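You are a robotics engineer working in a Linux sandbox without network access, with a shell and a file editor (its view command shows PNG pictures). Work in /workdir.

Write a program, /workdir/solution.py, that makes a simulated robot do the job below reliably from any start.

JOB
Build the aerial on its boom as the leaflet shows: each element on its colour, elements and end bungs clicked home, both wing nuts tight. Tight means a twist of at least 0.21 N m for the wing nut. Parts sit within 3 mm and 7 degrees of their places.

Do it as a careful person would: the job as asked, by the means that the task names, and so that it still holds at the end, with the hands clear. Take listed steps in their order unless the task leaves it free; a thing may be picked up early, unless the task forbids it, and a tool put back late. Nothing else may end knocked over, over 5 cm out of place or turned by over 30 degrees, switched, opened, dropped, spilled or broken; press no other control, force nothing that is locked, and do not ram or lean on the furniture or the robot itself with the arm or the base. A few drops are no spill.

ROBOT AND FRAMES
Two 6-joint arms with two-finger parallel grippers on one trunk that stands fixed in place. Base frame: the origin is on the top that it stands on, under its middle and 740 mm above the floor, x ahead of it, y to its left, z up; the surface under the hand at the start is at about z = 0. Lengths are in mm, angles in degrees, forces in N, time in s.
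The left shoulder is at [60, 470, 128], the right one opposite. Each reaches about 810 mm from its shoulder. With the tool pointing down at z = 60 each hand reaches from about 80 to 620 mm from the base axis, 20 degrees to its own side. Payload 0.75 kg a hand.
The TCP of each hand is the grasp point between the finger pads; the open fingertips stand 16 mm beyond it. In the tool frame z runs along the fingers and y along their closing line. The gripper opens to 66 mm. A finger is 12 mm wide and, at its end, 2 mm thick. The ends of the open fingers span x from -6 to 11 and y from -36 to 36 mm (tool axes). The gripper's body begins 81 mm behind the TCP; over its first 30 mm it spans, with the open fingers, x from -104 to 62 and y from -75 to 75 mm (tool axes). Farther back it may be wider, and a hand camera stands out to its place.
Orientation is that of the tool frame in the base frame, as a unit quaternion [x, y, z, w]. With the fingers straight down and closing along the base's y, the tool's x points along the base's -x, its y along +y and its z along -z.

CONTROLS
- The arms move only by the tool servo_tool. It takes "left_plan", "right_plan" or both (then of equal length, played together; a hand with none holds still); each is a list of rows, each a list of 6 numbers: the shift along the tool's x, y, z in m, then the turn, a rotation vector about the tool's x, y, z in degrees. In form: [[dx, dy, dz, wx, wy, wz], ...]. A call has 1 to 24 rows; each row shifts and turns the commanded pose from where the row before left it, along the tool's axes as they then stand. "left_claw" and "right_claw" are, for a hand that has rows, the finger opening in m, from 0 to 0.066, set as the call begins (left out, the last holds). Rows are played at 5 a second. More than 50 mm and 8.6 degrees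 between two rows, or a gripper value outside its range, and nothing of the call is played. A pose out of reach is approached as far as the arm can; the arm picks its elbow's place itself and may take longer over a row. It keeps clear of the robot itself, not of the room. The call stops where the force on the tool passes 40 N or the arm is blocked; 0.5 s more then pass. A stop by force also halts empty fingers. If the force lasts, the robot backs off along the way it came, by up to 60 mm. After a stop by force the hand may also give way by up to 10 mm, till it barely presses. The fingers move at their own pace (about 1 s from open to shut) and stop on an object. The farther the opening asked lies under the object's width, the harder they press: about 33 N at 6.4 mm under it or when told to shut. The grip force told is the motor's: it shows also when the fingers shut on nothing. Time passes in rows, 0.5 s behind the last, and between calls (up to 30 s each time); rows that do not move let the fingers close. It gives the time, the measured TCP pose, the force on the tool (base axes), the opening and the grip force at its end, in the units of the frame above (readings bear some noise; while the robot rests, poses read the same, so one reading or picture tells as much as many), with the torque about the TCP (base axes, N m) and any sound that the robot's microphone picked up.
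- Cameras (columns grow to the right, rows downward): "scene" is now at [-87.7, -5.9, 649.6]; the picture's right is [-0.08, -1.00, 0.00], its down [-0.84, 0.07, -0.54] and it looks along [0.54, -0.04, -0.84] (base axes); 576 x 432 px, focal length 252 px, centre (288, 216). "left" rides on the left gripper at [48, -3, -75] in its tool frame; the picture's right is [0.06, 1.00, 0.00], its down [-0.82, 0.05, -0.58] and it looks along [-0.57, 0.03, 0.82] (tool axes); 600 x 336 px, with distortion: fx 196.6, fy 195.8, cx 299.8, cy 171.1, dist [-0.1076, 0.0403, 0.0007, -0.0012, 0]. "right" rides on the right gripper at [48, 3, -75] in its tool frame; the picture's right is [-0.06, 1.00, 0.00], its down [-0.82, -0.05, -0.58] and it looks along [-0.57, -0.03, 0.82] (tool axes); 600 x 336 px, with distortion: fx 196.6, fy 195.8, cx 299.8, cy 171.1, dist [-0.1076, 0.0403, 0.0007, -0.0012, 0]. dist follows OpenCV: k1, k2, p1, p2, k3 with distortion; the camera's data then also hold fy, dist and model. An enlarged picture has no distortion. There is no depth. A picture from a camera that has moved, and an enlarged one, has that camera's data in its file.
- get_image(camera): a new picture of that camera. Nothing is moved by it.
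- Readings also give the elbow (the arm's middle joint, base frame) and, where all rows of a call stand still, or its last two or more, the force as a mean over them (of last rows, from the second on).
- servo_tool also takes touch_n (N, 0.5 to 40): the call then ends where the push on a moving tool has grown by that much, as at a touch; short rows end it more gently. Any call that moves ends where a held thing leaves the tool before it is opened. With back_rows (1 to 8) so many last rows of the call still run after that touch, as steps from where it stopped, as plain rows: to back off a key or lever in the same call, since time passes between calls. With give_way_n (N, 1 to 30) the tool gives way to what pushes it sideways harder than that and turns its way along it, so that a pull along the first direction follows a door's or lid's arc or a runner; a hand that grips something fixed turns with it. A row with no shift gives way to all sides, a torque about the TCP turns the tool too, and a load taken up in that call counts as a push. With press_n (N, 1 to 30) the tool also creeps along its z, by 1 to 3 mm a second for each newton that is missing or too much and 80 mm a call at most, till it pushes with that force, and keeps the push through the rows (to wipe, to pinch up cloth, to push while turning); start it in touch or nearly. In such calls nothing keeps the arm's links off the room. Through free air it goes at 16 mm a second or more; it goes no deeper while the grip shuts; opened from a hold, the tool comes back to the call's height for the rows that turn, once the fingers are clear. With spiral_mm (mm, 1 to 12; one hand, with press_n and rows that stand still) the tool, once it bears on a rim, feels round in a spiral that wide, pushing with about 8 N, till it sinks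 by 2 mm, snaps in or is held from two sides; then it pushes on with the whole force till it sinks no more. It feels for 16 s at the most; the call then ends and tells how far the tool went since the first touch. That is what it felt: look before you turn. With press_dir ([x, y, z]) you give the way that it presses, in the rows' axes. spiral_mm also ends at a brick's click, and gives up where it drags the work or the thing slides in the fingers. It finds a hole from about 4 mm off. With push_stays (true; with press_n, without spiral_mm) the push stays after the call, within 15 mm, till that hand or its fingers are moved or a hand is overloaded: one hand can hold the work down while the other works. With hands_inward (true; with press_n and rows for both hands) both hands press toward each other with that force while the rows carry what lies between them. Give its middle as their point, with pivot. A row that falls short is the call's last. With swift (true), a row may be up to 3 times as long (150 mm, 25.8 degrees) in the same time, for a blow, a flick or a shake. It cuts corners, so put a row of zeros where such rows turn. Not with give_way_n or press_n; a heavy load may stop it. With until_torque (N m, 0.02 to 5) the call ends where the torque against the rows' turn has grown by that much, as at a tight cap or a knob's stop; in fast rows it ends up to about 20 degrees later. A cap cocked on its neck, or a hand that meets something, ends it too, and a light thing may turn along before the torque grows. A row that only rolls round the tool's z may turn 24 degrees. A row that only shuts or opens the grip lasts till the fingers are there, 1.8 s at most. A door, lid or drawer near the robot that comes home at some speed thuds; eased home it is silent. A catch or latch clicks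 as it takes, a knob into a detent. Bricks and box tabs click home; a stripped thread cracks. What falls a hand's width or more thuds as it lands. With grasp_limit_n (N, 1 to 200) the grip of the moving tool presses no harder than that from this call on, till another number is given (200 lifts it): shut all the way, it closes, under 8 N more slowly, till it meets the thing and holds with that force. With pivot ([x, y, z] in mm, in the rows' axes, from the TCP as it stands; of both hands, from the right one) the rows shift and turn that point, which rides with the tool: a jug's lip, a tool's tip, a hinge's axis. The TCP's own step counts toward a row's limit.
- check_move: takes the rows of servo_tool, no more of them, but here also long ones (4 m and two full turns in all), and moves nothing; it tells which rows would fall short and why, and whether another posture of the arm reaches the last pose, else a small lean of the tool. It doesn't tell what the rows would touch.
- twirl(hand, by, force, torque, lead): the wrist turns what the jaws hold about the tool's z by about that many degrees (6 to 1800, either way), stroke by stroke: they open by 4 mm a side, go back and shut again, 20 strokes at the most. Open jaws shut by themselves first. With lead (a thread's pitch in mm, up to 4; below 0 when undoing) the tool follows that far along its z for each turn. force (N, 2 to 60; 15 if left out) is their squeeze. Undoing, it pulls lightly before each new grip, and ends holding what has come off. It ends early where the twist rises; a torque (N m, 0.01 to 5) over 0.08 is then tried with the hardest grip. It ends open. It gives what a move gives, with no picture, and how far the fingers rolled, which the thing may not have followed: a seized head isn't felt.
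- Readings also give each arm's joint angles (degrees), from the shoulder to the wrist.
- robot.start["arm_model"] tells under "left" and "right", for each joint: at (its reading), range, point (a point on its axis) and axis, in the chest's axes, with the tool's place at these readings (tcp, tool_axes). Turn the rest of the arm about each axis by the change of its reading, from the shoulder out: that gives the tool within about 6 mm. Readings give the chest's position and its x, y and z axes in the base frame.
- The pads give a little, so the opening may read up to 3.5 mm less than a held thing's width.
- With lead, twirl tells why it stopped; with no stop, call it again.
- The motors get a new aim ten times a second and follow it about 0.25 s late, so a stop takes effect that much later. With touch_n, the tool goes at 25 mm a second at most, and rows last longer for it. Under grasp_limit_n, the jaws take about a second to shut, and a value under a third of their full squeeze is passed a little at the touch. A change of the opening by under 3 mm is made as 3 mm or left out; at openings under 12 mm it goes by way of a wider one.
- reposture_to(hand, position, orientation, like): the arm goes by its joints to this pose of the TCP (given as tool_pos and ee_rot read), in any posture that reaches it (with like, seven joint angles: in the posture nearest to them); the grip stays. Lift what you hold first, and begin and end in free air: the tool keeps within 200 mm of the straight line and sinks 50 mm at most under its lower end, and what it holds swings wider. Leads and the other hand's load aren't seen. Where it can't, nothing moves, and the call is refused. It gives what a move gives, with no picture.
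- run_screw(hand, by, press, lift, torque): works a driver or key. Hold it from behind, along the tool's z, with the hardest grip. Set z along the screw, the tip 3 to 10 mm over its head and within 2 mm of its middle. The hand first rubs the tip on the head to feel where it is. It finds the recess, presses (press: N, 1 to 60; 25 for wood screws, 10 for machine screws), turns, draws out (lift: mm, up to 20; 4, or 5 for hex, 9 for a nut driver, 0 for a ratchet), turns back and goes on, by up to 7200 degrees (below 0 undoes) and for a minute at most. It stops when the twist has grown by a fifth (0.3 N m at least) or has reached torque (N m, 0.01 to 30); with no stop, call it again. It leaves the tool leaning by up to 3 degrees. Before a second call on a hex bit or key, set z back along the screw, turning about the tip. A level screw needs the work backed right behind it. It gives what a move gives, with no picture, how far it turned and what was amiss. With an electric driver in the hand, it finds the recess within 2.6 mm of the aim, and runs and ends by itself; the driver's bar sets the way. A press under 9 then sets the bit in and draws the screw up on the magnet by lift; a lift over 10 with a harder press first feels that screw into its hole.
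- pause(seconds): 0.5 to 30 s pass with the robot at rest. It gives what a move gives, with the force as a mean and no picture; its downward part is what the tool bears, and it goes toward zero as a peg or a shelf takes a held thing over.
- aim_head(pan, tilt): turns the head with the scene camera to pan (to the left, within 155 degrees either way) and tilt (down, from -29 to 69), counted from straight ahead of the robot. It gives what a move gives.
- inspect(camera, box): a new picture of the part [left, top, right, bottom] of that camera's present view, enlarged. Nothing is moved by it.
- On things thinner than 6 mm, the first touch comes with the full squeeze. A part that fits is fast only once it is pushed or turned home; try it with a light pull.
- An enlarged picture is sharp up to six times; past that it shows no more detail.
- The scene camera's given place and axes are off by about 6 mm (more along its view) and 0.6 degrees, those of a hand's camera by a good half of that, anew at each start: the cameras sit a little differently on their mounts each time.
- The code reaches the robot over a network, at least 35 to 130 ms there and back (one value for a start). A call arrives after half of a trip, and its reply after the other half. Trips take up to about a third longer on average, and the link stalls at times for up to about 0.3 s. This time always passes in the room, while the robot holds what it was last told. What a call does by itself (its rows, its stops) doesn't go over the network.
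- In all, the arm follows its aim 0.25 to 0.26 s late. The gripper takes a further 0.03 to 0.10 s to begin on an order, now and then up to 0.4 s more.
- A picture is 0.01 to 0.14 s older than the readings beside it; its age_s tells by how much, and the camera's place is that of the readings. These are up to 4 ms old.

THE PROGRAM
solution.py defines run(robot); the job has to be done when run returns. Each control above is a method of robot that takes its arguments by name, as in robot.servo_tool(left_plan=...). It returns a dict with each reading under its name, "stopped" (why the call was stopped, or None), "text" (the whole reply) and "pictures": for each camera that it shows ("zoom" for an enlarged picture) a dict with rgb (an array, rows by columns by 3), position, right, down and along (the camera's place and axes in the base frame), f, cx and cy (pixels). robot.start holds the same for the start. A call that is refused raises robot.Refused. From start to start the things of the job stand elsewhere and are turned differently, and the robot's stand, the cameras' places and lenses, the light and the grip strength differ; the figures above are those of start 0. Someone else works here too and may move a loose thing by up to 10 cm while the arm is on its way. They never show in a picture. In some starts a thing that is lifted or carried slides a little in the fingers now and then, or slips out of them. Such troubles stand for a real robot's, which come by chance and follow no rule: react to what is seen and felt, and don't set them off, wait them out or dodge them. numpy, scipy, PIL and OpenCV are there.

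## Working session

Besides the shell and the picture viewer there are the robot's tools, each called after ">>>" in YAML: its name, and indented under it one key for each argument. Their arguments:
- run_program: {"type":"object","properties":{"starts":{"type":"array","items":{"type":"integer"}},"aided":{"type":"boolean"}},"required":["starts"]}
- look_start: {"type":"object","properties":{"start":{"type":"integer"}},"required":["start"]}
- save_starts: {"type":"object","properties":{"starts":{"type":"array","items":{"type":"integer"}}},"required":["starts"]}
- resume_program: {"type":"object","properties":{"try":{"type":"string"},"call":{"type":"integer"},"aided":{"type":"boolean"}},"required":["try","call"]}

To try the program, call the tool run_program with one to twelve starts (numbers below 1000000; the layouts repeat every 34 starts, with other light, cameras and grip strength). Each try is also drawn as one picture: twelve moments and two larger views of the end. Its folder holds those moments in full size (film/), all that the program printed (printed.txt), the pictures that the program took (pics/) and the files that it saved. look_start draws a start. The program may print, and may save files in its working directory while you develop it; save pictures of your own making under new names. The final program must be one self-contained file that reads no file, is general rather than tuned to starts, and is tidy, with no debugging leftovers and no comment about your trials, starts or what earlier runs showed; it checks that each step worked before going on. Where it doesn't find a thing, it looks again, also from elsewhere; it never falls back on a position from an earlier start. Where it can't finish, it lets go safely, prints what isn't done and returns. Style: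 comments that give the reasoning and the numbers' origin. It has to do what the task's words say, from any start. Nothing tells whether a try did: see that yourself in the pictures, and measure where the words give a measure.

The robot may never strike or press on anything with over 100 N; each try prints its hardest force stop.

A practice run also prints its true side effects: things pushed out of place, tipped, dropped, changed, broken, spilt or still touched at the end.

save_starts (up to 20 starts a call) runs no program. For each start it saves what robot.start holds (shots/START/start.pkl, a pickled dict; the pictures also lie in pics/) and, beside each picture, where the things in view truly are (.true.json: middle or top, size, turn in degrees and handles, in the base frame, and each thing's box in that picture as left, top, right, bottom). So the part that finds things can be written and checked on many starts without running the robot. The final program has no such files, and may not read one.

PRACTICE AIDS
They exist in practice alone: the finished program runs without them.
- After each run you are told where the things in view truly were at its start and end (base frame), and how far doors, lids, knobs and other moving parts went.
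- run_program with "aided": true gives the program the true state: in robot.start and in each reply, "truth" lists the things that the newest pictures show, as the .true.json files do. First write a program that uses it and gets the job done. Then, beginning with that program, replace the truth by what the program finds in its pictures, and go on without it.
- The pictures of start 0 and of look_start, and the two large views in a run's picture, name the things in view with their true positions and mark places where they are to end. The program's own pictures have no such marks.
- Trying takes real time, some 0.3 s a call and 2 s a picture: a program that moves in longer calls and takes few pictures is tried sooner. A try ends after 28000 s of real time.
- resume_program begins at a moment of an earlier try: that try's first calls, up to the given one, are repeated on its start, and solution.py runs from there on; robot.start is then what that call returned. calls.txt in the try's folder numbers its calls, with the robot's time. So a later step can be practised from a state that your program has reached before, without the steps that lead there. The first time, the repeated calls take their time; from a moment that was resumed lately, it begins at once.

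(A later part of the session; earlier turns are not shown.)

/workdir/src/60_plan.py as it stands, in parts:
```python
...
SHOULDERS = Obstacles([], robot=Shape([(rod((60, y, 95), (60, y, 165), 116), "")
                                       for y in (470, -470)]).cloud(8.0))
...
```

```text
  stroke -63 160.0 False [-0.22 -0.33  0.  ] [-0.56  0.22  1.97  0.21 -0.07 -0.09]
[v276]  nut [np.float64(0.79)] [-183.35    0.6    51.9 ] yaw 29 [0. 0.]
  stroke -62 160.0 False [-0.64 -0.36  0.  ] [-1.16  0.82  0.8   0.23  0.17  0.05]
[v277]  nut [np.float64(0.79)] [-183.01    1.17   51.32] yaw 31 [0. 0.]
  stroke -64 160.0 False [-1.2  -0.32  0.  ] [-1.19  0.25 -1.23  0.14  0.38  0.23]
[v278]  nut [np.float64(0.78)] [-182.66    1.46   51.08] yaw 29 [0. 0.]
  stroke -62 160.0 False [-1.5  -0.21  0.  ] [-0.09  2.29 -1.47  0.25  0.34  0.38]
[v279]  nut [np.float64(0.78)] [-183.62    1.56   50.63] yaw 32 [0. 0.]
  stroke -65 160.0 False [-1.58 -0.29  0.  ] [ 0.04  0.63  0.19  0.45  0.08 -0.08]
[v280]  nut [np.float64(0.8)] [-183.99    0.91   50.61] yaw 27 [0. 0.]
  stroke -60 160.0 False [-0.93 -0.45  0.  ] [ 0.12  0.81  1.3   0.2  -0.03  0.17]
[v281]  nut [np.float64(0.78)] [-183.42    0.66   50.37] yaw 29 [0. 0.]
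  stroke -62 104.0 True [-0.69 -0.5   0.  ] [-1.12  0.13  1.12 -0.21 -0.01  0.43]
   squeezed 13.7 [-0.24 -0.83 -1.12 -0.09  0.1   0.7 ] [-1.34  0.12  3.96]
   twist 105.0 0.25 12.2 [-3.43 -0.58 -3.52] [-1.97 -0.25 -0.71  0.07  0.68  0.08]
   twist 110.0 0.35 12.6 [-4.77  0.32 -1.86] [-2.02 -0.04 -0.84  0.15  0.08 -0.18]
   twist 117.0 0.32 12.6 [-6.59  1.54 -3.44] [-1.51  0.36 -0.64 -0.08  0.56  0.3 ]
   twist 122.0 0.22 12.6 [ 3.69 -2.51  4.23] [-1.85  0.65 -0.55  0.41  0.33 -0.21]
   twist 128.0 0.37 12.6 [-2.    0.93  0.87] [-1.78  0.55 -0.32  0.32  0.35 -0.12]
   twist 134.0 0.42 12.6 [-1.45  0.01  3.83] [-1.73  0.53 -0.28  0.21  0.44  0.04]
   twist 140.0 0.38 12.6 [-0.04  1.07  0.89] [-1.99  0.4  -0.13  0.2   0.42  0.03]
   twist 145.0 0.53 12.6 [-4.26  3.54 -1.63] [-2.08  0.19  0.3   0.13  0.58  0.14]
[v282]  nut [np.float64(0.8)] [-182.4     1.45   50.14] yaw 39 [ 0. -0.]
STATE 1505 wall 3243 cpu 323 sim 2812
The aerial is built.

start 36: the program ran to its end; ended at 2799 s after 1459 calls; force stops 0; side effects: none; picture: runs/047_start36/film.png
truly, at the start (base frame, mm): 
truly, at the end (base frame, mm): loop dipole middle [328.0, 3.0, 45.0], turned -90.0 degrees; brass matching block middle [328.0, 3.0, 57.0], turned -90.0 degrees; orange rain cover middle [328.0, 2.0, 60.0], turned -90.0 degrees; three-rod reflector middle [328.0, 101.0, 78.0], turned -90.0 degrees; red element middle [328.0, -65.0, 48.0], turned -90.0 degrees; yellow element middle [328.0, -112.0, 48.0], turned -90.0 degrees; green element middle [328.0, -159.0, 48.0], turned -90.0 degrees; blue element middle [328.0, -206.0, 48.0], turned -90.0 degrees; white element middle [328.0, -253.0, 48.0], turned -90.0 degrees; wing nut middle [328.0, 118.0, 57.0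], turned -125.0 degrees; wing nut middle [328.0, 3.0, 79.0], turned -37.0 degrees; black end bung middle [329.0, 177.0, 37.0], turned 0.0 degrees; black end bung middle [328.0, -307.0, 37.0], turned 180.0 degrees; tool block middle [318.0, 820.0, 35.0], turned 0.0 degrees
02]
[v270]  nut [np.float64(0.8)] [-182.63    1.28   54.09] yaw 23 [ 0. -0.]
  stroke -63 159.0 False [-1.32 -0.02  0.  ] [ 0.52 -0.13  2.02 -0.13  0.14  0.17]
[v271]  nut [np.float64(0.79)] [-183.13   -0.06   53.29] yaw 22 [ 0. -0.]
  stroke -61 160.0 False [ 0.01 -0.01  0.  ] [-0.67  0.22 -1.36  0.26  0.32  0.01]
[v272]  nut [np.float64(0.79)] [-182.66    1.05   53.03] yaw 23 [ 0. -0.]
  stroke -63 159.0 False [-1.1  0.1 -0. ] [-1.35 -0.3  -0.06  0.18 -0.1  -0.34]
[v273]  nut [np.float64(0.77)] [-183.02    1.14   53.25] yaw 22 [0. 0.]
  stroke -61 159.0 False [-1.17  0.13 -0.  ] [-0.95  0.12  1.22  0.03 -0.22 -0.27]
[v274]  nut [np.float64(0.77)] [-183.04    1.09   52.94] yaw 22 [0. 0.]
  stroke -62 159.0 False [-1.11  0.16 -0.  ] [-0.98 -0.71  0.88  0.01  0.21 -0.09]
[v275]  nut [np.float64(0.75)] [-182.84    0.6    52.15] yaw 21 [0. 0.]
  stroke -61 159.0 False [-0.63  0.23 -0.  ] [-1.69 -0.76  0.59 -0.05 -0.03 -0.25]
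[v276]  nut [np.float64(0.78)] [-182.54    1.13   51.92] yaw 22 [ 0. -0.]
  stroke -62 160.0 False [-1.17  0.37 -0.  ] [-1.09  0.69  1.11 -0.04  0.06 -0.06]
[v277]  nut [np.float64(0.77)] [-183.36    1.4    51.42] yaw 23 [ 0. -0.]
  stroke -63 159.0 False [-1.44  0.34 -0.  ] [-0.27  0.86  1.73  0.06 -0.05 -0.11]
[v278]  nut [np.float64(0.77)] [-183.64    1.18   51.22] yaw 23 [ 0. -0.]
  stroke -63 159.0 False [-1.21  0.25 -0.  ] [-0.48  0.2   1.64  0.04 -0.19 -0.2 ]
[v279]  nut [np.float64(0.77)] [-183.91    0.67   50.73] yaw 21 [0. 0.]
  stroke -61 159.0 False [-0.69  0.11 -0.  ] [-1.31  0.04 -0.79  0.1   0.17 -0.01]
[v280]  nut [np.float64(0.76)] [-182.62    1.61   50.48] yaw 23 [ 0. -0.]
  stroke -62 88.0 True [-1.63  0.23 -0.  ] [-0.91 -2.8   2.54 -0.61  0.29  0.24]
   squeezed 12.2 [-0.45 -0.32  0.14 -0.01  0.26  0.9 ] [-2.    2.19  3.64]
   twist 87.0 0.29 12.3 [-3.63  1.96  3.16] [-0.79 -0.31  0.16  0.06  0.13 -0.36]
   twist 93.0 0.35 12.4 [-3.55  1.4   5.4 ] [-0.69  0.05  0.11  0.18  0.09 -0.44]
   twist 99.0 0.23 12.4 [-0.8   1.5  -2.26] [-0.79  0.15  0.14 -0.14 -0.21 -0.34]
   twist 104.0 0.27 12.5 [ 0.49  0.18 -1.01] [-1.16 -0.39  0.33 -0.18  0.14 -0.21]
   twist 109.0 0.4 12.7 [-2.87  0.94 -2.95] [-1.38 -0.37  0.52  0.08 -0.03 -0.53]
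   twist 115.0 0.46 12.3 [-4.07  2.74 -1.28] [-0.85 -0.34  0.79 -0.22  0.32 -0.04]
   twist 121.0 0.48 12.2 [-4.68  2.38 -0.18] [-0.77 -0.37  0.44 -0.24  0.25 -0.03]
[v281]  nut [np.float64(0.78)] [-182.73    0.86   49.99] yaw 55 [0. 0.]
STATE 1459 wall 3220 cpu 331 sim 2799
The aerial is built.

start 40: the program ran to its end; ended at 3630 s after 1957 calls; force stops 0; side effects: none; picture: runs/047_start40/film.png
truly, at the start (base frame, mm): loop dipole middle [236.0, 354.0, 9.0], turned -63.0 degrees; brass matching block middle [526.0, -126.0, 9.0], turned 141.0 degrees; orange rain cover middle [289.0, -228.0, 11.0], turned 48.0 degrees; three-rod reflector middle [396.0, 195.0, 42.0], turned -90.0 degrees; red element middle [265.0, -451.0, 9.0], turned -100.0 degrees; yellow element middle [548.0, -354.0, 9.0], turned -91.0 degrees; green element middle [479.0, -274.0, 9.0], turned -118.0 degrees; blue element middle [502.0, -614.0, 9.0], turned 169.0 degrees; white element middle [162.0, -266.0, 9.0], turned 16.0 degrees; wing nut middle [267.0, -333.0, 7.0], turned 107.0 degrees; wing nut middle [472.0, -192.0, 7.0], turned -116.0 degrees; black end bung middle [162.0, -80.0, 12.0], turned -129.0 degrees; black end bung middle [311.0, -79.0, 12.0], turned -120.0 degrees; aerial boom middle [378.0, -110.0, 56.0], turned -90.0 degrees; leaflet middle [669.0, -62.0, 133.0], turned -89.0 degrees
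truly, at the end (base frame, mm): loop dipole middle [376.0, -50.0, 46.0], turned 89.0 degrees; orange rain cover middle [373.0, -51.0, 60.0], turned -91.0 degrees; three-rod reflector middle [370.0, 49.0, 78.0], turned -90.0 degrees; red element middle [376.0, -118.0, 49.0], turned 90.0 degrees; yellow element middle [376.0, -165.0, 49.0], turned -90.0 degrees; green element middle [376.0, -212.0, 49.0], turned 90.0 degrees; blue element middle [376.0, -259.0, 49.0], turned 90.0 degrees; white element middle [376.0, -306.0, 49.0], turned 90.0 degrees; wing nut middle [370.0, -50.0, 80.0], turned 106.0 degrees; wing nut middle [374.0, 65.0, 57.0], turned 32.0 degrees; black end bung middle [378.0, 124.0, 39.0], turned -1.0 degrees; black end bung middle [377.0, -361.0, 39.0], turned 0.0 degrees; tool block middle [368.0, 770.0, 35.0], turned 0.0 degrees
56] yaw 15 [0.16 0.02]
  stroke -62 160.0 False [-4.   -0.23  0.  ] [ 0.52 -0.02  0.63  0.07 -0.26 -0.39]
[v339]  nut [np.float64(0.73)] [-180.1     1.03   51.73] yaw 29 [-0.  0.]
  stroke -73 160.0 False [-1.03  0.45 -0.  ] [-1.47  1.01 -0.42  0.42  0.21 -0.76]
[v340]  nut [np.float64(0.68)] [-183.79    0.99   51.11] yaw 18 [0. 0.]
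  stroke -62 160.0 False [-1.    0.33 -0.  ] [-0.04 -0.07  1.65 -0.   -0.03 -0.57]
[v341]  nut [np.float64(0.7)] [-182.92    0.63   50.84] yaw 15 [-0.  0.]
  stroke -60 160.0 False [-0.64  0.4  -0.  ] [-0.34  0.57  0.6   0.09 -0.14 -0.62]
[v342]  nut [np.float64(0.74)] [-182.41    0.97   50.55] yaw 19 [-0.  0.]
  stroke -63 159.0 False [-0.95  0.55 -0.  ] [-1.74  0.41 -1.15  0.41  0.2  -0.82]
[v343]  nut [np.float64(0.68)] [-183.75    0.64   50.57] yaw 18 [-0.  0.]
  stroke -63 160.0 False [-0.63  0.44 -0.  ] [-2.04  0.37 -0.48  0.38  0.13 -0.83]
[v344]  nut [np.float64(0.76)] [-183.31    1.47   49.9 ] yaw 17 [-0.  0.]
  stroke -61 160.0 False [-1.46  0.41 -0.  ] [-1.82  1.11  0.04  0.33 -0.24 -0.85]
[v345]  nut [np.float64(0.76)] [-183.15    0.88   49.81] yaw 21 [-0.  0.]
  stroke -66 159.0 False [-0.85  0.43 -0.  ] [ 0.17  0.57  0.44  0.36 -0.16 -0.75]
[v346]  nut [np.float64(0.77)] [-182.38    1.21   49.47] yaw 20 [-0.01  0.  ]
  stroke -64 91.0 True [-1.17  0.59 -0.  ] [-1.82 -2.71  4.1  -0.16 -0.38 -1.07]
   squeezed 12.3 [ 0.13  0.34  0.22 -0.28  0.33  0.39] [ 0.63 -2.23  1.62]
   twist 90.0 0.18 12.3 [-2.65  1.82  0.76] [-0.31  0.32  0.2   0.17 -0.32 -1.06]
   twist 95.0 0.2 12.3 [-2.78  2.17  0.35] [-0.61  0.24  0.28  0.13  0.04 -0.93]
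   twist 100.0 0.21 12.3 [-1.02  0.92 -3.54] [-0.69  0.17  0.71  0.11  0.04 -0.93]
   twist 105.0 0.27 12.5 [-0.62 -0.56 -3.13] [-1.16 -0.62  0.72 -0.16 -0.03 -0.87]
   twist 110.0 0.35 12.5 [-1.73  0.14 -4.85] [-1.68 -0.59  0.87 -0.01  0.01 -0.98]
   twist 115.0 0.44 12.5 [-4.43  1.41 -4.11] [-1.8  -0.68  1.01 -0.    0.03 -0.99]
   twist 120.0 0.3 12.5 [ 0.91 -1.32  2.84] [-2.93 -1.19  0.94 -0.13  0.03 -1.02]
   twist 126.0 0.33 12.8 [ 1.62 -0.51 -2.77] [-2.68 -2.46  1.57 -0.66  0.19 -0.69]
   twist 130.0 0.44 12.5 [-2.03  1.37 -4.12] [-3.93 -2.71  1.69 -0.47  0.02 -0.99]
   twist 135.0 0.43 12.3 [ 2.23 -1.93  3.86] [-4.24 -2.5   1.77 -0.1   0.09 -1.2 ]
   twist 140.0 0.55 12.3 [ 0.46 -2.57  3.43] [-4.08 -2.3   1.73 -0.21  0.29 -1.  ]
[v347]  nut [np.float64(0.36), np.float64(0.72)] [-180.53   -2.07   50.05] yaw 33 [-0.16  0.02]
STATE 1957 wall 4103 cpu 408 sim 3630
The aerial is built.
```

```bash
cd /workdir; for s in 43 53 48 44 41 39 37 42 34 35 36 40; do echo "== $s moves $(grep -c ^MOVE runs/047_start$s/printed.txt)"; grep -n -E "Trying again|Stopped|Not done|While|  centred|gone " runs/047_start$s/printed.txt | cut -c1-150 | head -14; done
```

```text
== 43 moves 28
34:Trying again: the first bung is not where it was
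105:  centred [ 0.03 -6.19  0.  ] [ 0.11 -5.87 -0.07  0.17  0.13  0.03] [-3.9  4.2  3.3]
354:  centred [ 0.   -0.74  0.  ] [-1.02  0.48 10.15 -0.03  0.38  0.17] [-1.7  3.2 -1.6]
== 53 moves 28
143:Trying again: stopped in row 12 (right hand): the held thing left the tool; the commanded pose is now the measured one
344:  centred [ 0.02 -4.71  0.  ] [0.71 2.98 6.58 0.14 0.03 0.52] [-1.6  3.  -0.5]
425:  centred [ 0.03 -7.38  0.  ] [-1.23 -4.62 -0.23  0.32  0.03  0.2 ] [-1.1  1.   0.5]
442:Trying again: the second nut can't be mounted as it is held
506:Trying again: stopped in row 4 (left hand): the held thing left the tool; the commanded pose is now the measured one
511:Trying again: stopped in row 4 (left hand): the held thing left the tool; the commanded pose is now the measured one
516:Trying again: stopped in row 4 (left hand): the held thing left the tool; the commanded pose is now the measured one
521:Trying again: stopped in row 4 (left hand): the held thing left the tool; the commanded pose is now the measured one
522:Stopped: debug limit
524:Not done: second nut
== 48 moves 31
176:Trying again: the yellow element is not where it was
286:Trying again: the white element can't be mounted as it is held
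438:Trying again: the reflector does not go home
456:  centred [ 0.08 -5.83  0.  ] [0.76 2.44 6.75 0.64 0.15 0.52] [ 0.4  0.2 -0.4]
== 44 moves 32
52:Trying again: out of reach
356:  centred [ 0.  -3.1  0. ] [1.1  1.69 4.15 0.59 0.36 0.13] [-1.6  2.6 -0.4]
371:Trying again: the fingers missed the first nut
485:Trying again: the stud can't be made out
501:Trying again: the stud can't be made out
535:Trying again: the stud can't be made out
542:  gone reflector
549:Trying again: no hand can get at the reflector
554:Trying again: no hand can get at the reflector
559:Trying again: no hand can get at the reflector
564:Trying again: no hand can get at the reflector
569:Trying again: no hand can get at the reflector
570:Stopped: debug limit
572:Not done: reflector, second nut
== 41 moves 24
35:Trying again: the fingers missed the second nut
38:  gone second nut
326:  centred [-0.05 -5.25  0.  ] [-0.45  4.08  8.65  0.09 -0.15  0.56] [-1.9  4.4 -2.8]
342:Trying again: out of reach
409:Trying again: no hand can get at the second nut
413:Trying again: no hand can get at the second nut
417:Trying again: no hand can get at the second nut
421:Trying again: no hand can get at the second nut
425:Trying again: no hand can get at the second nut
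426:Stopped: debug limit
428:Not done: second nut
== 39 moves 30
161:Trying again: no clear way for the right hand
307:  centred [ 0.04 -5.49  0.  ] [ 0.38 -3.52  0.15  0.31  0.17 -0.07] [-1.8  3.1 -0.6]
385:Trying again: the cover does not go home
423:  centred [ 0.04 -4.75  0.  ] [1.11 2.62 5.93 0.45 0.35 0.16] [-1.8  3.8 -1.9]
== 37 moves 25
289:Trying again: the cover is not where it was
335:  centred [ 0.01 -3.53  0.  ] [ 0.24  1.98 14.04 -0.28 -0.13  0.07] [-2.   3.5 -1.9]
416:Trying again: no hand can get at the second nut
421:Trying again: no hand can get at the second nut
426:Trying again: no hand can get at the second nut
431:Trying again: no hand can get at the second nut
436:Trying again: no hand can get at the second nut
437:Stopped: debug limit
439:Not done: second nut
== 42 moves 33
36:  gone block
136:Trying again: the red element sits too deep in the fingers
206:Trying again: the green element sits too deep in the fingers
218:Trying again: the green element sits too deep in the fingers
230:Trying again: the green element sits too deep in the fingers
316:Trying again: stopped in row 12 (left hand): the held thing left the tool; the commanded pose is now the measured one
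398:  centred [-0.03 -4.62  0.  ] [-1.14  2.71  7.45  0.52  0.06  0.11] [-1.1  3.5 -2.6]
506:Trying again: the second nut can't be mounted as it is held
== 34 moves 30
144:Trying again: the second bung does not go home
329:Trying again: the white element can't be mounted as it is held
355:  centred [ 0.01 -6.3   0.  ] [-0.54 -5.2   4.97  0.16 -0.13 -0.17] [-5.4  6.  -2.5]
448:  centred [ 0.   -1.48  0.  ] [-0.45  0.7  15.9  -0.52 -0.37 -0.37] [-3.   5.1 -1.7]
== 35 moves 28
50:Trying again: the cover is not where it was
347:  centred [-0.01 -4.81  0.  ] [-0.32  2.44 13.94 -0.32 -0.6  -0.21] [-2.1  2.8 -1.4]
== 36 moves 27
360:  centred [-0.02 -7.04  0.  ] [1.33 2.8  3.57 0.7  0.17 0.28] [-0.2  1.3  0.3]
432:Trying again: stopped in row 3 (left hand): the held thing left the tool; the commanded pose is now the measured one
== 40 moves 33
61:Trying again: the first bung is not where it was
424:  centred [ 0.13 -6.84  0.  ] [ 2.73  0.9   9.32 -0.04 -0.39  0.04] [-0.1 -0.1  5.3]
436:  centred [ 0.13 -7.12  0.  ] [ 1.5   2.54 16.61 -0.9  -0.62  0.43] [-2.   4.4 -2.9]
448:  centred [ 0.14 -7.67  0.  ] [ 2.84  0.96 12.11 -0.25 -0.12  0.27] [-3.3  4.7 -3.1]
453:Trying again: the reflector does not go home
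462:  centred [ 0.11 -5.83  0.  ] [ 0.23 -5.31  5.8  -0.39 -0.26  0.05] [-1.7  2.2 -1.2]
474:  centred [ 0.06 -2.94  0.  ] [ 0.57  1.4  13.44 -0.33 -0.24  0.12] [-1.4  0.8 -0.9]
575:Trying again: the fingers missed the second nut
581:Trying again: the second nut lies otherwise than it seemed
```

```bash
cd /workdir
cp -r src /tmp/src_047; grep -E "^  (in|push) " runs/047_start44/printed.txt | head -40 | cut -c1-200
```

```text
  in 25 [ 0.19  0.09 -0.73] [0.8 0.5 0.1]
  in 22 [-1.67 -0.7  -0.37] [-2.  -0.5 -0.4]
  in 19 [ 0.84  0.29 -0.52] [ 0.  -0.2  0. ]
  in 16 [ 0.35 -0.42  0.61] [-0.6 -0.9 -1.4]
  in 13 [-0.29  0.1  -0.3 ] [-2.2 -1.  -0.8]
  in 10.5 [ 0.3  -1.53  0.19] [-1.2 -0.1 -0.2]
  in 8 [ 0.41 -0.04 -0.51] [-0.1 -1.1  0.1]
  push 4 [ 0.27 -6.68 -0.37  0.24  0.11  0.04] [ 0.19 -0.09  0.18  0.08 -0.08 -0.  ] [ 0.   -6.24 -1.51] [-1.41  7.94  0.15] False
  push 7 [ 0.17 -5.38 -0.06  0.39  0.12 -0.44] [-0.28 -0.61  0.34 -0.17  0.16  0.08] [-1.44 -9.75 -0.93] [-1.11 10.37 -0.17] False
  push 10 [ 0.5  -4.44  0.36  0.64  0.2  -0.44] [-0.28 -0.91  0.44 -0.17  0.16  0.07] [ -1.3  -14.21  -0.84] [ 1.16 11.22 -0.02] False
  push 13 [ 0.03 -1.84  0.87  0.96  0.21 -0.76] [-0.68 -1.62  0.86 -0.25  0.24  0.07] [ -0.81 -15.76  -0.38] [-3.09 19.01 -1.33] True
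  in 25 [-0.15  0.47 -0.82] [-1.4  1.  -0.3]
  in 22 [-0.48  1.18  0.17] [-1.1  1.6 -0.3]
  in 19 [ 0.44 -0.48 -0.11] [-2.2  1.7 -1.3]
  in 16 [ 0.19  0.17 -0.21] [-1.4  0.9  0.4]
  in 13 [-0.55 -0.13 -0.21] [-2.9  2.4 -1.1]
  in 10.5 [-0.63 -0.82  0.41] [-3.1  2.2 -0.7]
  in 8 [0.55 0.89 1.3 ] [-3.4  3.  -0.7]
  push 4 [ 0.97  8.6   1.62 -0.17 -0.1   0.1 ] [ 0.19 -0.21  0.09 -0.17 -0.   -0.07] [-3.22 10.12 -1.22] [-0.42 -7.8   0.07] False
  push 7 [ 1.9   7.83  1.43 -0.4  -0.36  0.11] [ 0.88 -0.9  -0.01 -0.16 -0.   -0.16] [-0.96 11.76  0.66] [ -0.19 -11.39  -0.14] False
  push 10 [ 1.99  7.82  1.43 -0.32 -0.27  0.1 ] [ 0.98 -0.9  -0.01 -0.16 -0.   -0.16] [-3.16 18.11 -1.61] [ -1.33 -16.75   0.55] False
  push 13 [ 1.99  7.82  1.53 -0.33 -0.27  0.1 ] [ 1.09 -0.87  0.01 -0.08  0.08 -0.32] [-2.57 21.44 -1.13] [ -1.26 -20.09   0.75] False
  in 25 [0.13 1.36 2.97] [-3.1  1.3  0.7]
  in 22 [-0.62 -0.2  -0.  ] [-2.5  1.1 -0.3]
  in 19 [0.34 0.28 1.2 ] [-1.4  0.   0.5]
  in 16 [ 0.09  0.17 -0.06] [-2.5  1.7 -1.1]
  in 13 [ 0.11 -0.02 -1.14] [-0.7  0.4 -1.2]
  in 10.5 [0.07 0.08 0.96] [-3.5  2.6 -0.7]
  in 8 [-0.43  0.97 -0.53] [-2.1  2.7 -0.9]
  push 4 [-0.43  7.98 -0.32 -0.04  0.09  0.22] [ 0.12  0.21  0.01  0.17 -0.   -0.  ] [-4.85 10.26 -3.41] [-1.9  -7.95  5.44] False
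  push 7 [-0.22  7.66  0.2  -0.05  0.25  0.05] [ 0.22  0.31  0.21  0.16 -0.   -0.08] [-4.78 14.08 -4.7 ] [ -4.09 -13.64   8.26] False
  push 10 [ 0.52  5.7   0.82 -0.44  0.    0.38] [-0.06  0.85  0.36  0.33  0.17 -0.32] [-4.08 15.76 -2.96] [ -2.81 -15.98   2.05] False
  push 13 [ 0.31  4.78  1.64 -0.52  0.09  0.86] [ 0.06  0.99  0.49  0.58  0.25 -0.32] [-5.04 21.37 -3.43] [ -3.68 -20.97   2.15] False
  push 16 [ 0.05  1.19  3.11 -1.01  0.09  0.85] [ 0.15  1.2   0.9   0.5   0.33 -0.38] [-4.1  22.99 -3.13] [ -3.57 -24.51   3.7 ] True
  push 4 [ 0.42  0.32  2.57  0.44 -0.28  0.07] [-0.27 -2.08 11.47] False
  push 10 [ 0.21  0.23  2.39  0.32 -0.17 -0.04] [-0.67 -1.81 15.85] False
  push 15 [ 0.11  0.04  1.51  0.44 -0.05 -0.05] [-0.58 -2.9  17.35] True
  push 4 [ 0.08  0.6   1.79  0.26 -0.02 -0.11] [1.61 1.48 9.82] False
  push 10 [-0.01  0.6   0.79  0.37 -0.03 -0.12] [ 1.76  2.2  14.41] True
  push 4 [-0.42  0.44  1.55  0.36 -0.22  0.23] [0.12 1.06 5.97] False
```

```bash
cd /workdir && sed -n 366,486p runs/047_start44/printed.txt | sed 's/np.float64//g' | cut -c1-170
```

```text
MOVE 920 first nut right 14 free [ 462. -244.    7.] [ 470. -341.]
[v217]  spot first nut 0.74 [ 1.48 -1.33  0.62 -0.08  1.18  1.29]
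[v218]  spot first nut 0.78 [ 0.45  0.37  0.28  0.03 -0.3  -0.02]
    #928 [1917] servo_tool {'right_claw': 0.0, 'right_plan': 7} t=1616 p=[ 456.4 -245.7   20.5] q=[  25.7   35.9    0.    78.3    8.9   78.6 -145.3] F=[-0.74 -0.64  3.59]
  closed 0.0 8.2 [-0.15  0.97  3.51  0.31  0.08 -0.08]
Trying again: the fingers missed the first nut
STATE 934 wall 1923 cpu 249 sim 1627
[v219]  slide 0.61 [ 0.33  0.15 -0.12  0.01 -0.   -0.  ] 1.8
[v220]  on stud cover 0.92 [-0.22 -1.54 -0.62  0.02  0.05 -0.25]
[v221]  on stud reflector 0.59 [-0.09  0.3  -0.77  0.15  0.44 -0.04]
MOVE 945 first nut right 14 free [ 464. -245.    8.] [ 470. -341.]
[v222]  spot first nut 0.72 [  4.92   6.9   -0.54  12.3  -11.18   3.78]
[v223]  spot first nut 0.79 [ 0.74 -0.53  0.63  0.26 -0.63 -0.41]
  closed 6.9 8.2 [-0.5   0.73  0.09  0.22  0.11 -0.22]
[v224]  grip first nut 0.78 [ 3.1  -0.36  3.96  1.48 -1.77 -1.93] 6.9
[v225]  grip first nut 0.64 [-0.01  0.07  0.11 -0.15  0.03  0.34] 6.9
[v226]  spot first nut 0.64 [-0.51  0.2   1.11 -0.76 -0.36  0.41]
STATE 965 wall 1987 cpu 259 sim 1686
[v227]  slide 0.61 [ 0.33  0.13 -0.1   0.01 -0.   -0.01] 1.8
[v228]  on stud cover 0.92 [-0.19 -1.53 -0.65  0.03  0.06 -0.26]
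[v229]  on stud reflector 0.59 [-0.43  0.29 -0.33  0.17  0.53 -0.02]
MOVE 975 first nut right 10 move [ 470. -350.    8.] [ 410. -410.]
[v230]  spot first nut 0.68 [ 1.18 -1.43  1.37  0.34 -0.44 -0.14]
[v231]  spot first nut 0.78 [-0.23  0.27 -0.5  -0.28  0.09  0.01]
  closed 7.1 8.2 [-0.66  0.46  0.5  -0.    0.16  0.28]
[v232]  grip first nut 0.79 [-0.4   0.33 -0.75 -0.34  0.52  0.61] 7.1
[v233]  grip first nut 0.63 [-0.31 -0.15  0.5  -0.22 -1.39 -0.14] 7.1
[v234]  spot first nut 0.61 [-0.6   0.57  0.99 -0.64  0.26 -0.68]
STATE 993 wall 2036 cpu 267 sim 1730
[v235]  slide 0.61 [ 0.33  0.13 -0.11  0.01 -0.   -0.  ] 1.8
[v236]  on stud cover 0.92 [-0.22 -1.53 -0.62  0.02  0.05 -0.28]
[v237]  on stud reflector 0.59 [-0.53  0.27 -0.27  0.19  0.56 -0.02]
MOVE 1003 first nut right 0 mount [ 409. -409.   10.] mount
[v238]  spot first nut 0.64 [-0.25 -1.22  1.29  0.03 -0.53 -0.38]
[v239]  spot first nut 0.64 [-0.46  0.05  0.35  0.06 -0.16 -0.07]
  closed 12.4 13.6 [-0.42  0.24 -0.59  0.11  0.1  -0.36]
[v240]  grip first nut 0.68 [-0.6  -0.08 -0.42  0.57 -0.07 -0.39] 12.4
[v241]  grip first nut 0.65 [-0.08  0.32 -0.13 -0.79 -0.27 -0.29] 12.4
  aerial 0.63 [0.34 0.04 0.18] [ 0.21 -0.42 -0.09]
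[v242]  boom 0.67 [0.11 0.63 0.11] [ 0.22 -0.52 -0.02]
[v243]  stud 0.7 [ 0.43  0.61 -0.21]
[v244]  seat cover 0.94 [-0.62 -0.86  0.49 -0.36  0.15 -0.15]
  peck [0. 0.] [ 0.13  0.28  0.49  0.26 -0.11  0.07] past entry 6.0 [0.7 3.  3.5]
[v245]  grip first nut 0.75 [-0.1  -0.31  0.19  1.01 -0.82  0.58] 12.4
  push [-0.36 -0.31  0.62 -0.16  0.14 -0.22] [-2.84 -5.39  2.18]
  aerial 0.54 [ 1.45  0.32 -0.55] [ 0.16 -0.15  0.13]
[v246]  boom 0.94 [ 1.45  0.42 -0.65] [ 0.15 -0.15  0.11]
  fork left 0 0
[v247]  nut [(0.63)] [-69.14  -0.63  76.88] yaw -91 [0. 0.]
  stroke -147 159.0 False [0.63 0.2  0.  ] [ 1.19  1.18  2.45 -0.1  -0.2   0.13]
[v248]  nut [(0.73)] [-68.95   0.52  76.52] yaw 6 [ 0. -0.]
  stroke -64 159.0 False [-0.56  0.29 -0.  ] [ 0.4   0.97 -0.57 -0.    0.13  0.1 ]
[v249]  nut [(0.72)] [-68.91   1.12  76.47] yaw 7 [ 0. -0.]
  stroke -65 159.0 False [-1.14  0.38 -0.  ] [-1.51  0.5   3.78  0.14  0.2  -0.12]
[v250]  nut [(0.73)] [-69.09   0.63  75.39] yaw 10 [ 0. -0.]
  stroke -68 160.0 False [-0.68  0.45 -0.  ] [-0.42  0.71 -1.47  0.18 -0.05 -0.1 ]
[v251]  nut [(0.72)] [-69.07   0.64  75.17] yaw 5 [ 0. -0.]
  stroke -63 160.0 False [-0.7   0.51 -0.  ] [ 1.2   1.31 -1.39  0.43 -0.01  0.02]
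[v252]  nut [(0.74)] [-69.69   0.72  75.03] yaw 6 [ 0. -0.]
  stroke -64 160.0 False [-0.78  0.45 -0.  ] [0.2  0.98 2.81 0.11 0.09 0.01]
[v253]  nut [(0.74)] [-69.34   1.05  74.84] yaw 7 [ 0. -0.]
  stroke -65 160.0 False [-1.11  0.47 -0.  ] [ 1.3   0.32  0.36  0.11 -0.28 -0.03]
[v254]  nut [(0.72)] [-68.49   0.98  74.39] yaw 6 [ 0. -0.]
  stroke -64 160.0 False [-1.02  0.65 -0.  ] [ 1.    1.03  0.11  0.32  0.02 -0.01]
[v255]  nut [(0.74)] [-69.48   1.01  74.1 ] yaw 7 [ 0. -0.]
  stroke -65 160.0 False [-1.06  0.63 -0.  ] [-0.1   1.09  5.14 -0.07 -0.09 -0.06]
[v256]  nut [(0.75)] [-69.2    0.91  74.05] yaw 10 [ 0. -0.]
  stroke -68 160.0 False [-0.96  0.67 -0.  ] [-0.01  0.94  0.44  0.26 -0.19 -0.15]
[v257]  nut [(0.75)] [-69.33   0.99  73.13] yaw 7 [ 0.   -0.01]
  stroke -65 160.0 False [-1.03  0.68 -0.  ] [ 0.1   1.08 -0.38 -0.04  0.01 -0.04]
[v258]  nut [(0.73)] [-69.61   0.77  73.48] yaw 6 [ 0.   -0.01]
  stroke -64 145.0 True [-0.81  0.64 -0.  ] [ 0.1   0.42 -2.66  0.28  0.05 -0.11]
   squeezed 12.2 [0.05 0.75 0.97 0.01 0.09 0.67] [-1.61  2.34 -0.17]
   twist 146.0 0.31 12.2 [-0.63 -0.31 -0.12] [-0.02  0.47  0.49 -0.07  0.1  -0.17]
   twist 151.0 0.23 12.2 [ 2.86 -5.42  0.05] [-0.02 -0.63  0.5  -0.31 -0.08 -0.22]
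   twist 157.0 0.32 12.2 [ 0.17 -1.45 -1.99] [ 0.16 -0.49  4.08 -0.17 -0.12 -0.21]
   twist 163.0 0.35 12.2 [-2.25  1.81 -3.71] [ 0.41 -0.39  0.45 -0.03 -0.19 -0.2 ]
[v259]  nut [(0.72)] [-69.43   1.14  72.85] yaw -8 [ 0. -0.]
  stroke -50 1.0 True [-1.14  0.64 -0.  ] [-1.6  -0.81  5.21 -0.41 -0.24 -0.27]
   squeezed 12.4 [ 0.71 -0.94 -2.07 -0.2   0.06  1.5 ] [-2.48  4.21  1.  ]
   twist 1.0 0.28 12.4 [-3.35  3.26 -5.71] [-0.29 -3.89  0.56 -0.88 -0.38 -0.31]
   twist 7.0 0.25 12.4 [ 2.26 -1.86 -4.16] [ 0.93 -4.42  6.11 -1.15 -0.9  -0.34]
   twist 12.0 0.44 12.4 [ 1.82 -1.57 -3.84] [ 2.52 -1.07  6.13 -1.04 -0.57  0.02]
   twist 19.0 0.28 12.4 [ 2.95 -3.04 -2.05] [ 8.08  0.07  9.21 -1.16 -1.53  0.32]
   twist 25.0 0.38 12.7 [ 0.71  0.1  -3.85] [ 8.29  1.19  7.6  -0.94 -1.45  0.35]
   twist 30.0 0.58 12.7 [ 0.6   4.11 -3.45] [ 4.87  1.46  6.35 -0.56 -0.75  0.18]
[v260]  nut [(0.66)] [-71.31   6.85  79.04] yaw -54 [ 0. -0.]
STATE 1268 wall 2599 cpu 290 sim 2206
[v261]  slide 0.35 [ 0.54  1.17  0.26  0.02 -0.01 -0.03] 3.3
[v262]  on stud reflector 0.61 [11.26  2.33  6.74  1.65  0.29 -1.24]
MOVE 1278 second nut left 30 move [203.  42.  10.] [178.  35.]
[v263]  spot second nut 0.72 [-0.47 -0.54 -1.16 -0.53 -0.16 -0.89]
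[v264]  spot second nut 0.68 [ 0.14  0.14 -0.28 -0.16 -0.7   0.12]
  closed 6.9 8.2 [ 0.38 -0.27 -0.52  0.13  0.04  0.05]
[v265]  grip second nut 0.68 [ 0.46 -0.11  2.97  1.72 -1.44  0.03] 6.9
[v266]  grip second nut 0.73 [-0.07  0.12  0.38  0.77 -0.64  0.5 ] 6.9
[v267]  spot second nut 0.71 [-0.34 -1.06  1.87  0.4   0.19 -0.09]
STATE 1296 wall 2653 cpu 300 sim 2256
[v268]  slide 0.34 [ 0.53  1.14  0.24  0.02 -0.01 -0.03] 3.3
[v269]  on stud reflector 0.6 [11.38  2.34  6.66  1.65  0.2  -1.25]
MOVE 1307 second nut left 28 move [170.  39.   9.] [170.  70.]
[v270]  spot second nut 0.68 [-0.28  0.75  0.   -0.33 -0.12  0.23]
[v271]  spot second nut 0.75 [ 0.3  -0.44 -0.62 -0.29  0.17 -0.26]
  closed 7.1 8.2 [ 0.33 -0.82  1.64 -0.54  0.31 -0.01]
[v272]  grip second nut 0.71 [-0.9   0.06  0.12  0.06  0.91  0.84] 7.1
[v273]  grip second nut 0.69 [-0.43  0.14  0.86 -0.06 -1.12 -0.25] 7.1
[v274]  spot second nut 0.64 [ 0.41  0.03  0.74 -0.39 -0.08  0.74]
STATE 1328 wall 2722 cpu 309 sim 2321
[v275]  slide 0.34 [ 0.5   1.16  0.22  0.02 -0.01 -0.03] 3.3
[v276]  on stud reflector 0.61 [11.01  2.28  7.07  1.65  0.26 -1.23]
MOVE 1338 second nut left 0 mount [170.  70.  10.] mount
[v277]  spot second nut 0.66 [ 0.72 -0.46  1.11  0.31 -0.   -0.3 ]
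[v278]  spot second nut 0.67 [-0.26  0.09 -0.15  0.15  0.19  0.01]
  closed 12.4 13.6 [-0.28 -0.09 -0.   -0.04 -0.06 -0.14]
[v279]  grip second nut 0.75 [ 0.13  0.05  0.2  -0.32  0.11 -0.04] 12.4
[v280]  grip second nut 0.73 [ 0.04 -0.07 -0.1   0.22 -0.22 -0.09] 12.4
  aerial 0.36 [-4.39  1.26 -0.14] [-0.02  0.    0.01]
[v281]  boom 0.03 [-4.39  1.13 -0.15] [-0.02  0.    0.01]
[v282]  stud 0.14 [6.12 5.31 3.25]
Trying again: the stud can't be made out
[v283]  grip second nut 0.72 [-0.02 -0.   -0.02 -0.04 -0.16  0.03] 12.4
```

View /workdir/runs/047_start44/film.png

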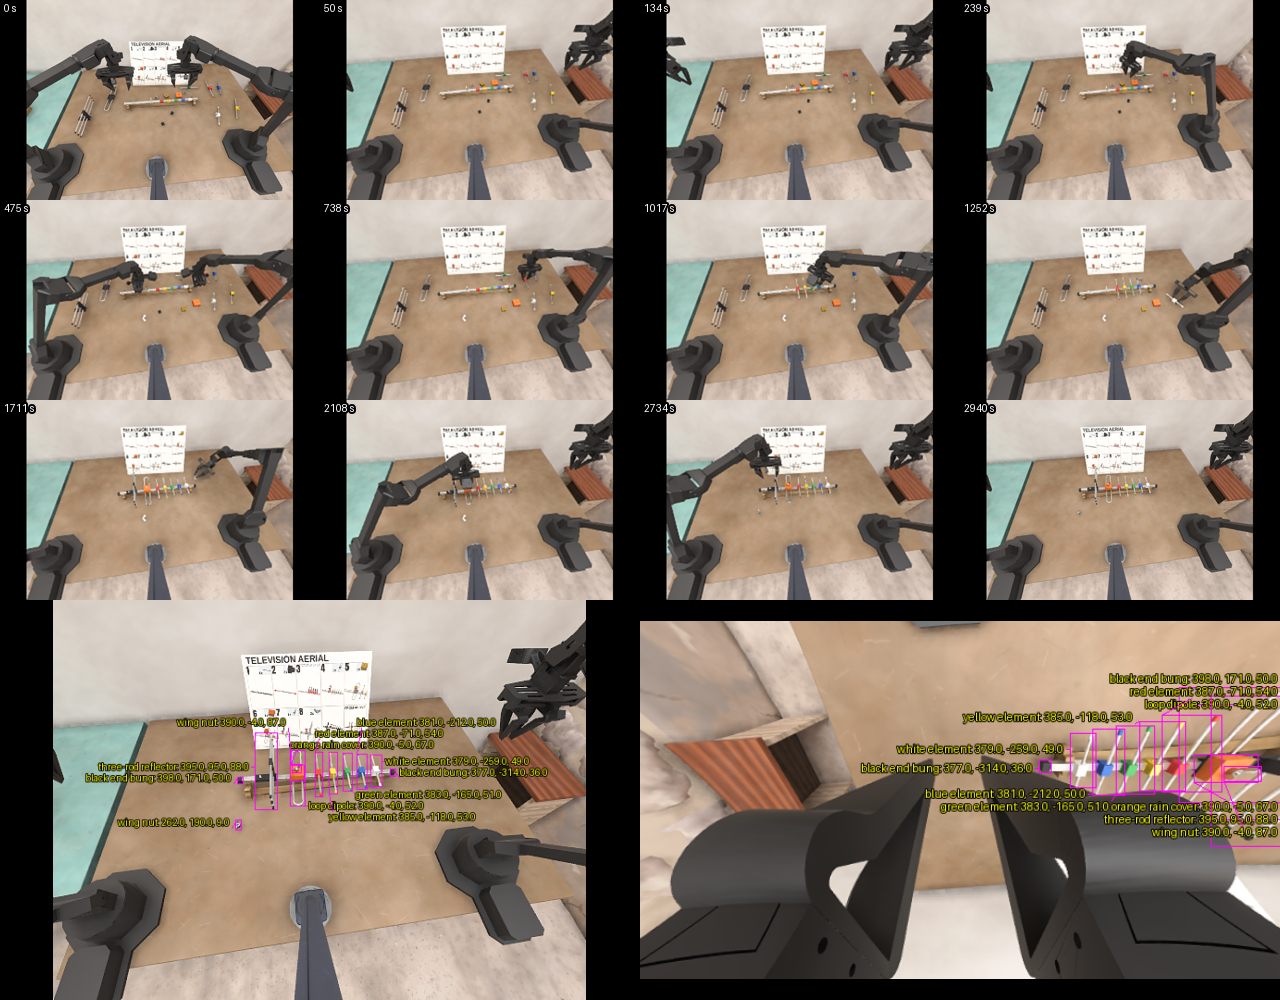

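```bash
cd /workdir && awk -F'[# ]' '$2>=1232 && $2<=1266' runs/047_start44/log.txt | grep -v inspect | sed -E 's/\[[0-9]+\] //; s/servo_tool //; s/left_//g; s/ +/ /g; s/t=[0-9]+ //; s/\|.*//' | cut -c1-230
```

```text
#1232 {'plan': 5} p=[381.1 1.6 92.6] q=[56.6 50.8 0. 35.3 -2.9 94.4 3.3] F=[-3.7 6.4 -2.8] T=[-0.11 -0.05 0. ] w=19.3 g=0 
#1233 {'plan': 4} p=[383.1 1.5 91.6] q=[56.5 50.6 0. 35.9 -3.2 93.5 3. ] F=[ 5. -5.5 10.6] T=[0.1 0.01 0. ] w=19.3 g=1 
#1234 {'plan': 4} p=[381.3 2. 91.9] q=[56.6 51.1 0. 34.8 -2.9 94.8 3. ] F=[-0.2 -0.5 4.2] T=[ 0. -0.03 -0.04] w=19.3 g=0 
#1235 {'plan': 4} p=[381.8 1.9 91.8] q=[56.5 51.1 0. 34.8 -3. 94.7 3. ] F=[-0.7 2.4 2.9] T=[-0.03 -0.04 0. ] w=19.3 g=1 
#1236 {'plan': 4} p=[382. 2.8 85.3] q=[56.5 51. 0. 36.2 -2.9 93.6 3.1] F=[ 2.3 -3.4 2.2] T=[0.08 0.05 0.02] w=19.3 g=0 
#1237 {'plan': 4} p=[380.9 2.4 91.9] q=[56.5 51.2 0. 34.8 -2.8 95. 2.9] F=[-5. 8. -1.8] T=[-0.07 -0.08 0. ] w=19.3 g=1 
#1238 {'plan': 4} p=[381.3 2.3 92. ] q=[56.5 51.2 0. 34.7 -2.9 94.9 3. ] F=[-2.1 4.7 -0.1] T=[0.1 0.06 0.03] w=19.3 g=0 
#1239 {'plan': 4} p=[382.9 1. 88. ] q=[56.5 51.1 0. 35.6 -3.1 93.7 3. ] F=[ 1.6 -0.4 2. ] T=[0.12 0.09 0.02] w=19.3 g=0 
#1240 {'claw': 0.0, 'plan': 7} p=[382.2 0.9 87.8] q=[56.5 51.2 0. 35.5 -2.8 93.8 4.5] F=[-2.48 4.21 1. ] T=[-0.22 0.06 0.34] w=12.4 g=34 
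#1241 {'plan': 5} p=[381.3 0.6 87.7] q=[56.6 50.8 0. 36.2 -3. 93.3 -0.8] F=[ 4.2 -6.1 9. ] T=[0. 0.25 0.4 ] w=12.4 g=33 
#1242 {'plan': 9} p=[381. -2. 89.9] q=[56.7 50.9 0. 35.6 -2.8 93.2 -1.5] F=[-2.05 1.19 -4.64] T=[-0.01 0.08 0.32] w=12.4 g=33 
#1243 pause {'seconds': 0.5} 
#1244 pause {'seconds': 0.5} 
#1245 {'plan': 6} p=[380.8 -0.3 94. ] q=[56.7 50.7 0. 35.1 -2.9 94.1 -6.7] F=[ 2.8 -6.3 4.1] T=[0.2 0.15 0.48] w=12.4 g=33 
#1246 {'plan': 7} p=[381.5 -2.8 95.5] q=[56.8 50.6 0. 35. -2.9 93.6 -7.4] F=[-1.17 1.51 -5.2 ] T=[ 0.16 -0.02 0.36] w=12.4 g=33 
#1247 pause {'seconds': 0.5} 
#1248 pause {'seconds': 0.5} 
#1249 {'plan': 8} p=[383.5 0.3 95.7] q=[ 56.5 50.4 0. 35.4 -2.9 93.7 -12.5] F=[ 2.4 -1.2 -4.5] T=[-0.08 -0.17 0.58] w=12.4 g=33 
#1250 pause {'seconds': 0.5} 
#1251 pause {'seconds': 0.5} 
#1252 {'plan': 7} p=[382.8 1.6 95.8] q=[ 56.5 50.3 0. 35.6 -3.1 93.9 -17.8] F=[ 6.8 -5.3 0.1] T=[-0.06 -0.09 0.62] w=12.4 g=33 
#1253 {'plan': 6} p=[388.7 1.4 99.3] q=[ 56.2 50.4 0. 34.9 -3.6 93.6 -19.4] F=[ 1.51 -1. -2.86] T=[ 0.15 -0.02 0.31] w=12.4 g=33 
#1254 pause {'seconds': 0.5} 
#1255 pause {'seconds': 0.5} 
#1256 {'plan': 10} p=[386.6 2.8 96.2] q=[ 56.2 50.3 0. 35.6 -3.5 93.5 -23.8] F=[ 6.6 -5.6 3.1] T=[-0.11 -0.13 0.58] w=12.7 g=33 
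#1257 {'plan': 7} p=[388.5 2.5 97.3] q=[ 56.2 50.3 0. 35.3 -3.6 93.4 -24.9] F=[ 1.15 -0.21 -3.33] T=[ 0.14 -0.04 0.4 ] w=12.7 g=33 
#1258 pause {'seconds': 0.5} 
#1259 pause {'seconds': 0.5} 
#1260 {'plan': 9} p=[385.1 2.9 96.1] q=[ 56.3 50.3 0. 35.5 -3.3 94. -29.6] F=[ 0.7 2.5 -2.3] T=[-0.11 -0.08 0.73] w=12.7 g=33 
#1261 pause {'seconds': 0.5} 
#1262 pause {'seconds': 0.5} 
#1263 pause {'seconds': 0.5} 
#1264 {'claw': 0.023, 'plan': 7} p=[381.5 0.3 93.6] q=[ 56.7 50.2 0. 36.1 -3. 93.4 -32.2] F=[ 3.07 -2.74 0.7 ] T=[0.09 0. 0.02] w=22.8 g=0 
#1265 {'plan': 4} p=[379.7 -1.4 94.9] q=[ 56.9 50.2 0. 35.9 -3. 93.5 -12.4] F=[ 0.2 0.9 -0.2] T=[-0.11 -0.04 0. ] w=22.8 g=0 
#1266 {'plan': 6} p=[378.2 3.6 125.6] q=[ 56.7 50.8 0. 28.8 -2.9 100.5 -12.4] F=[-3.4 7.3 -1.8] T=[-0.13 -0.04 -0.01] w=22.8 g=0 
```

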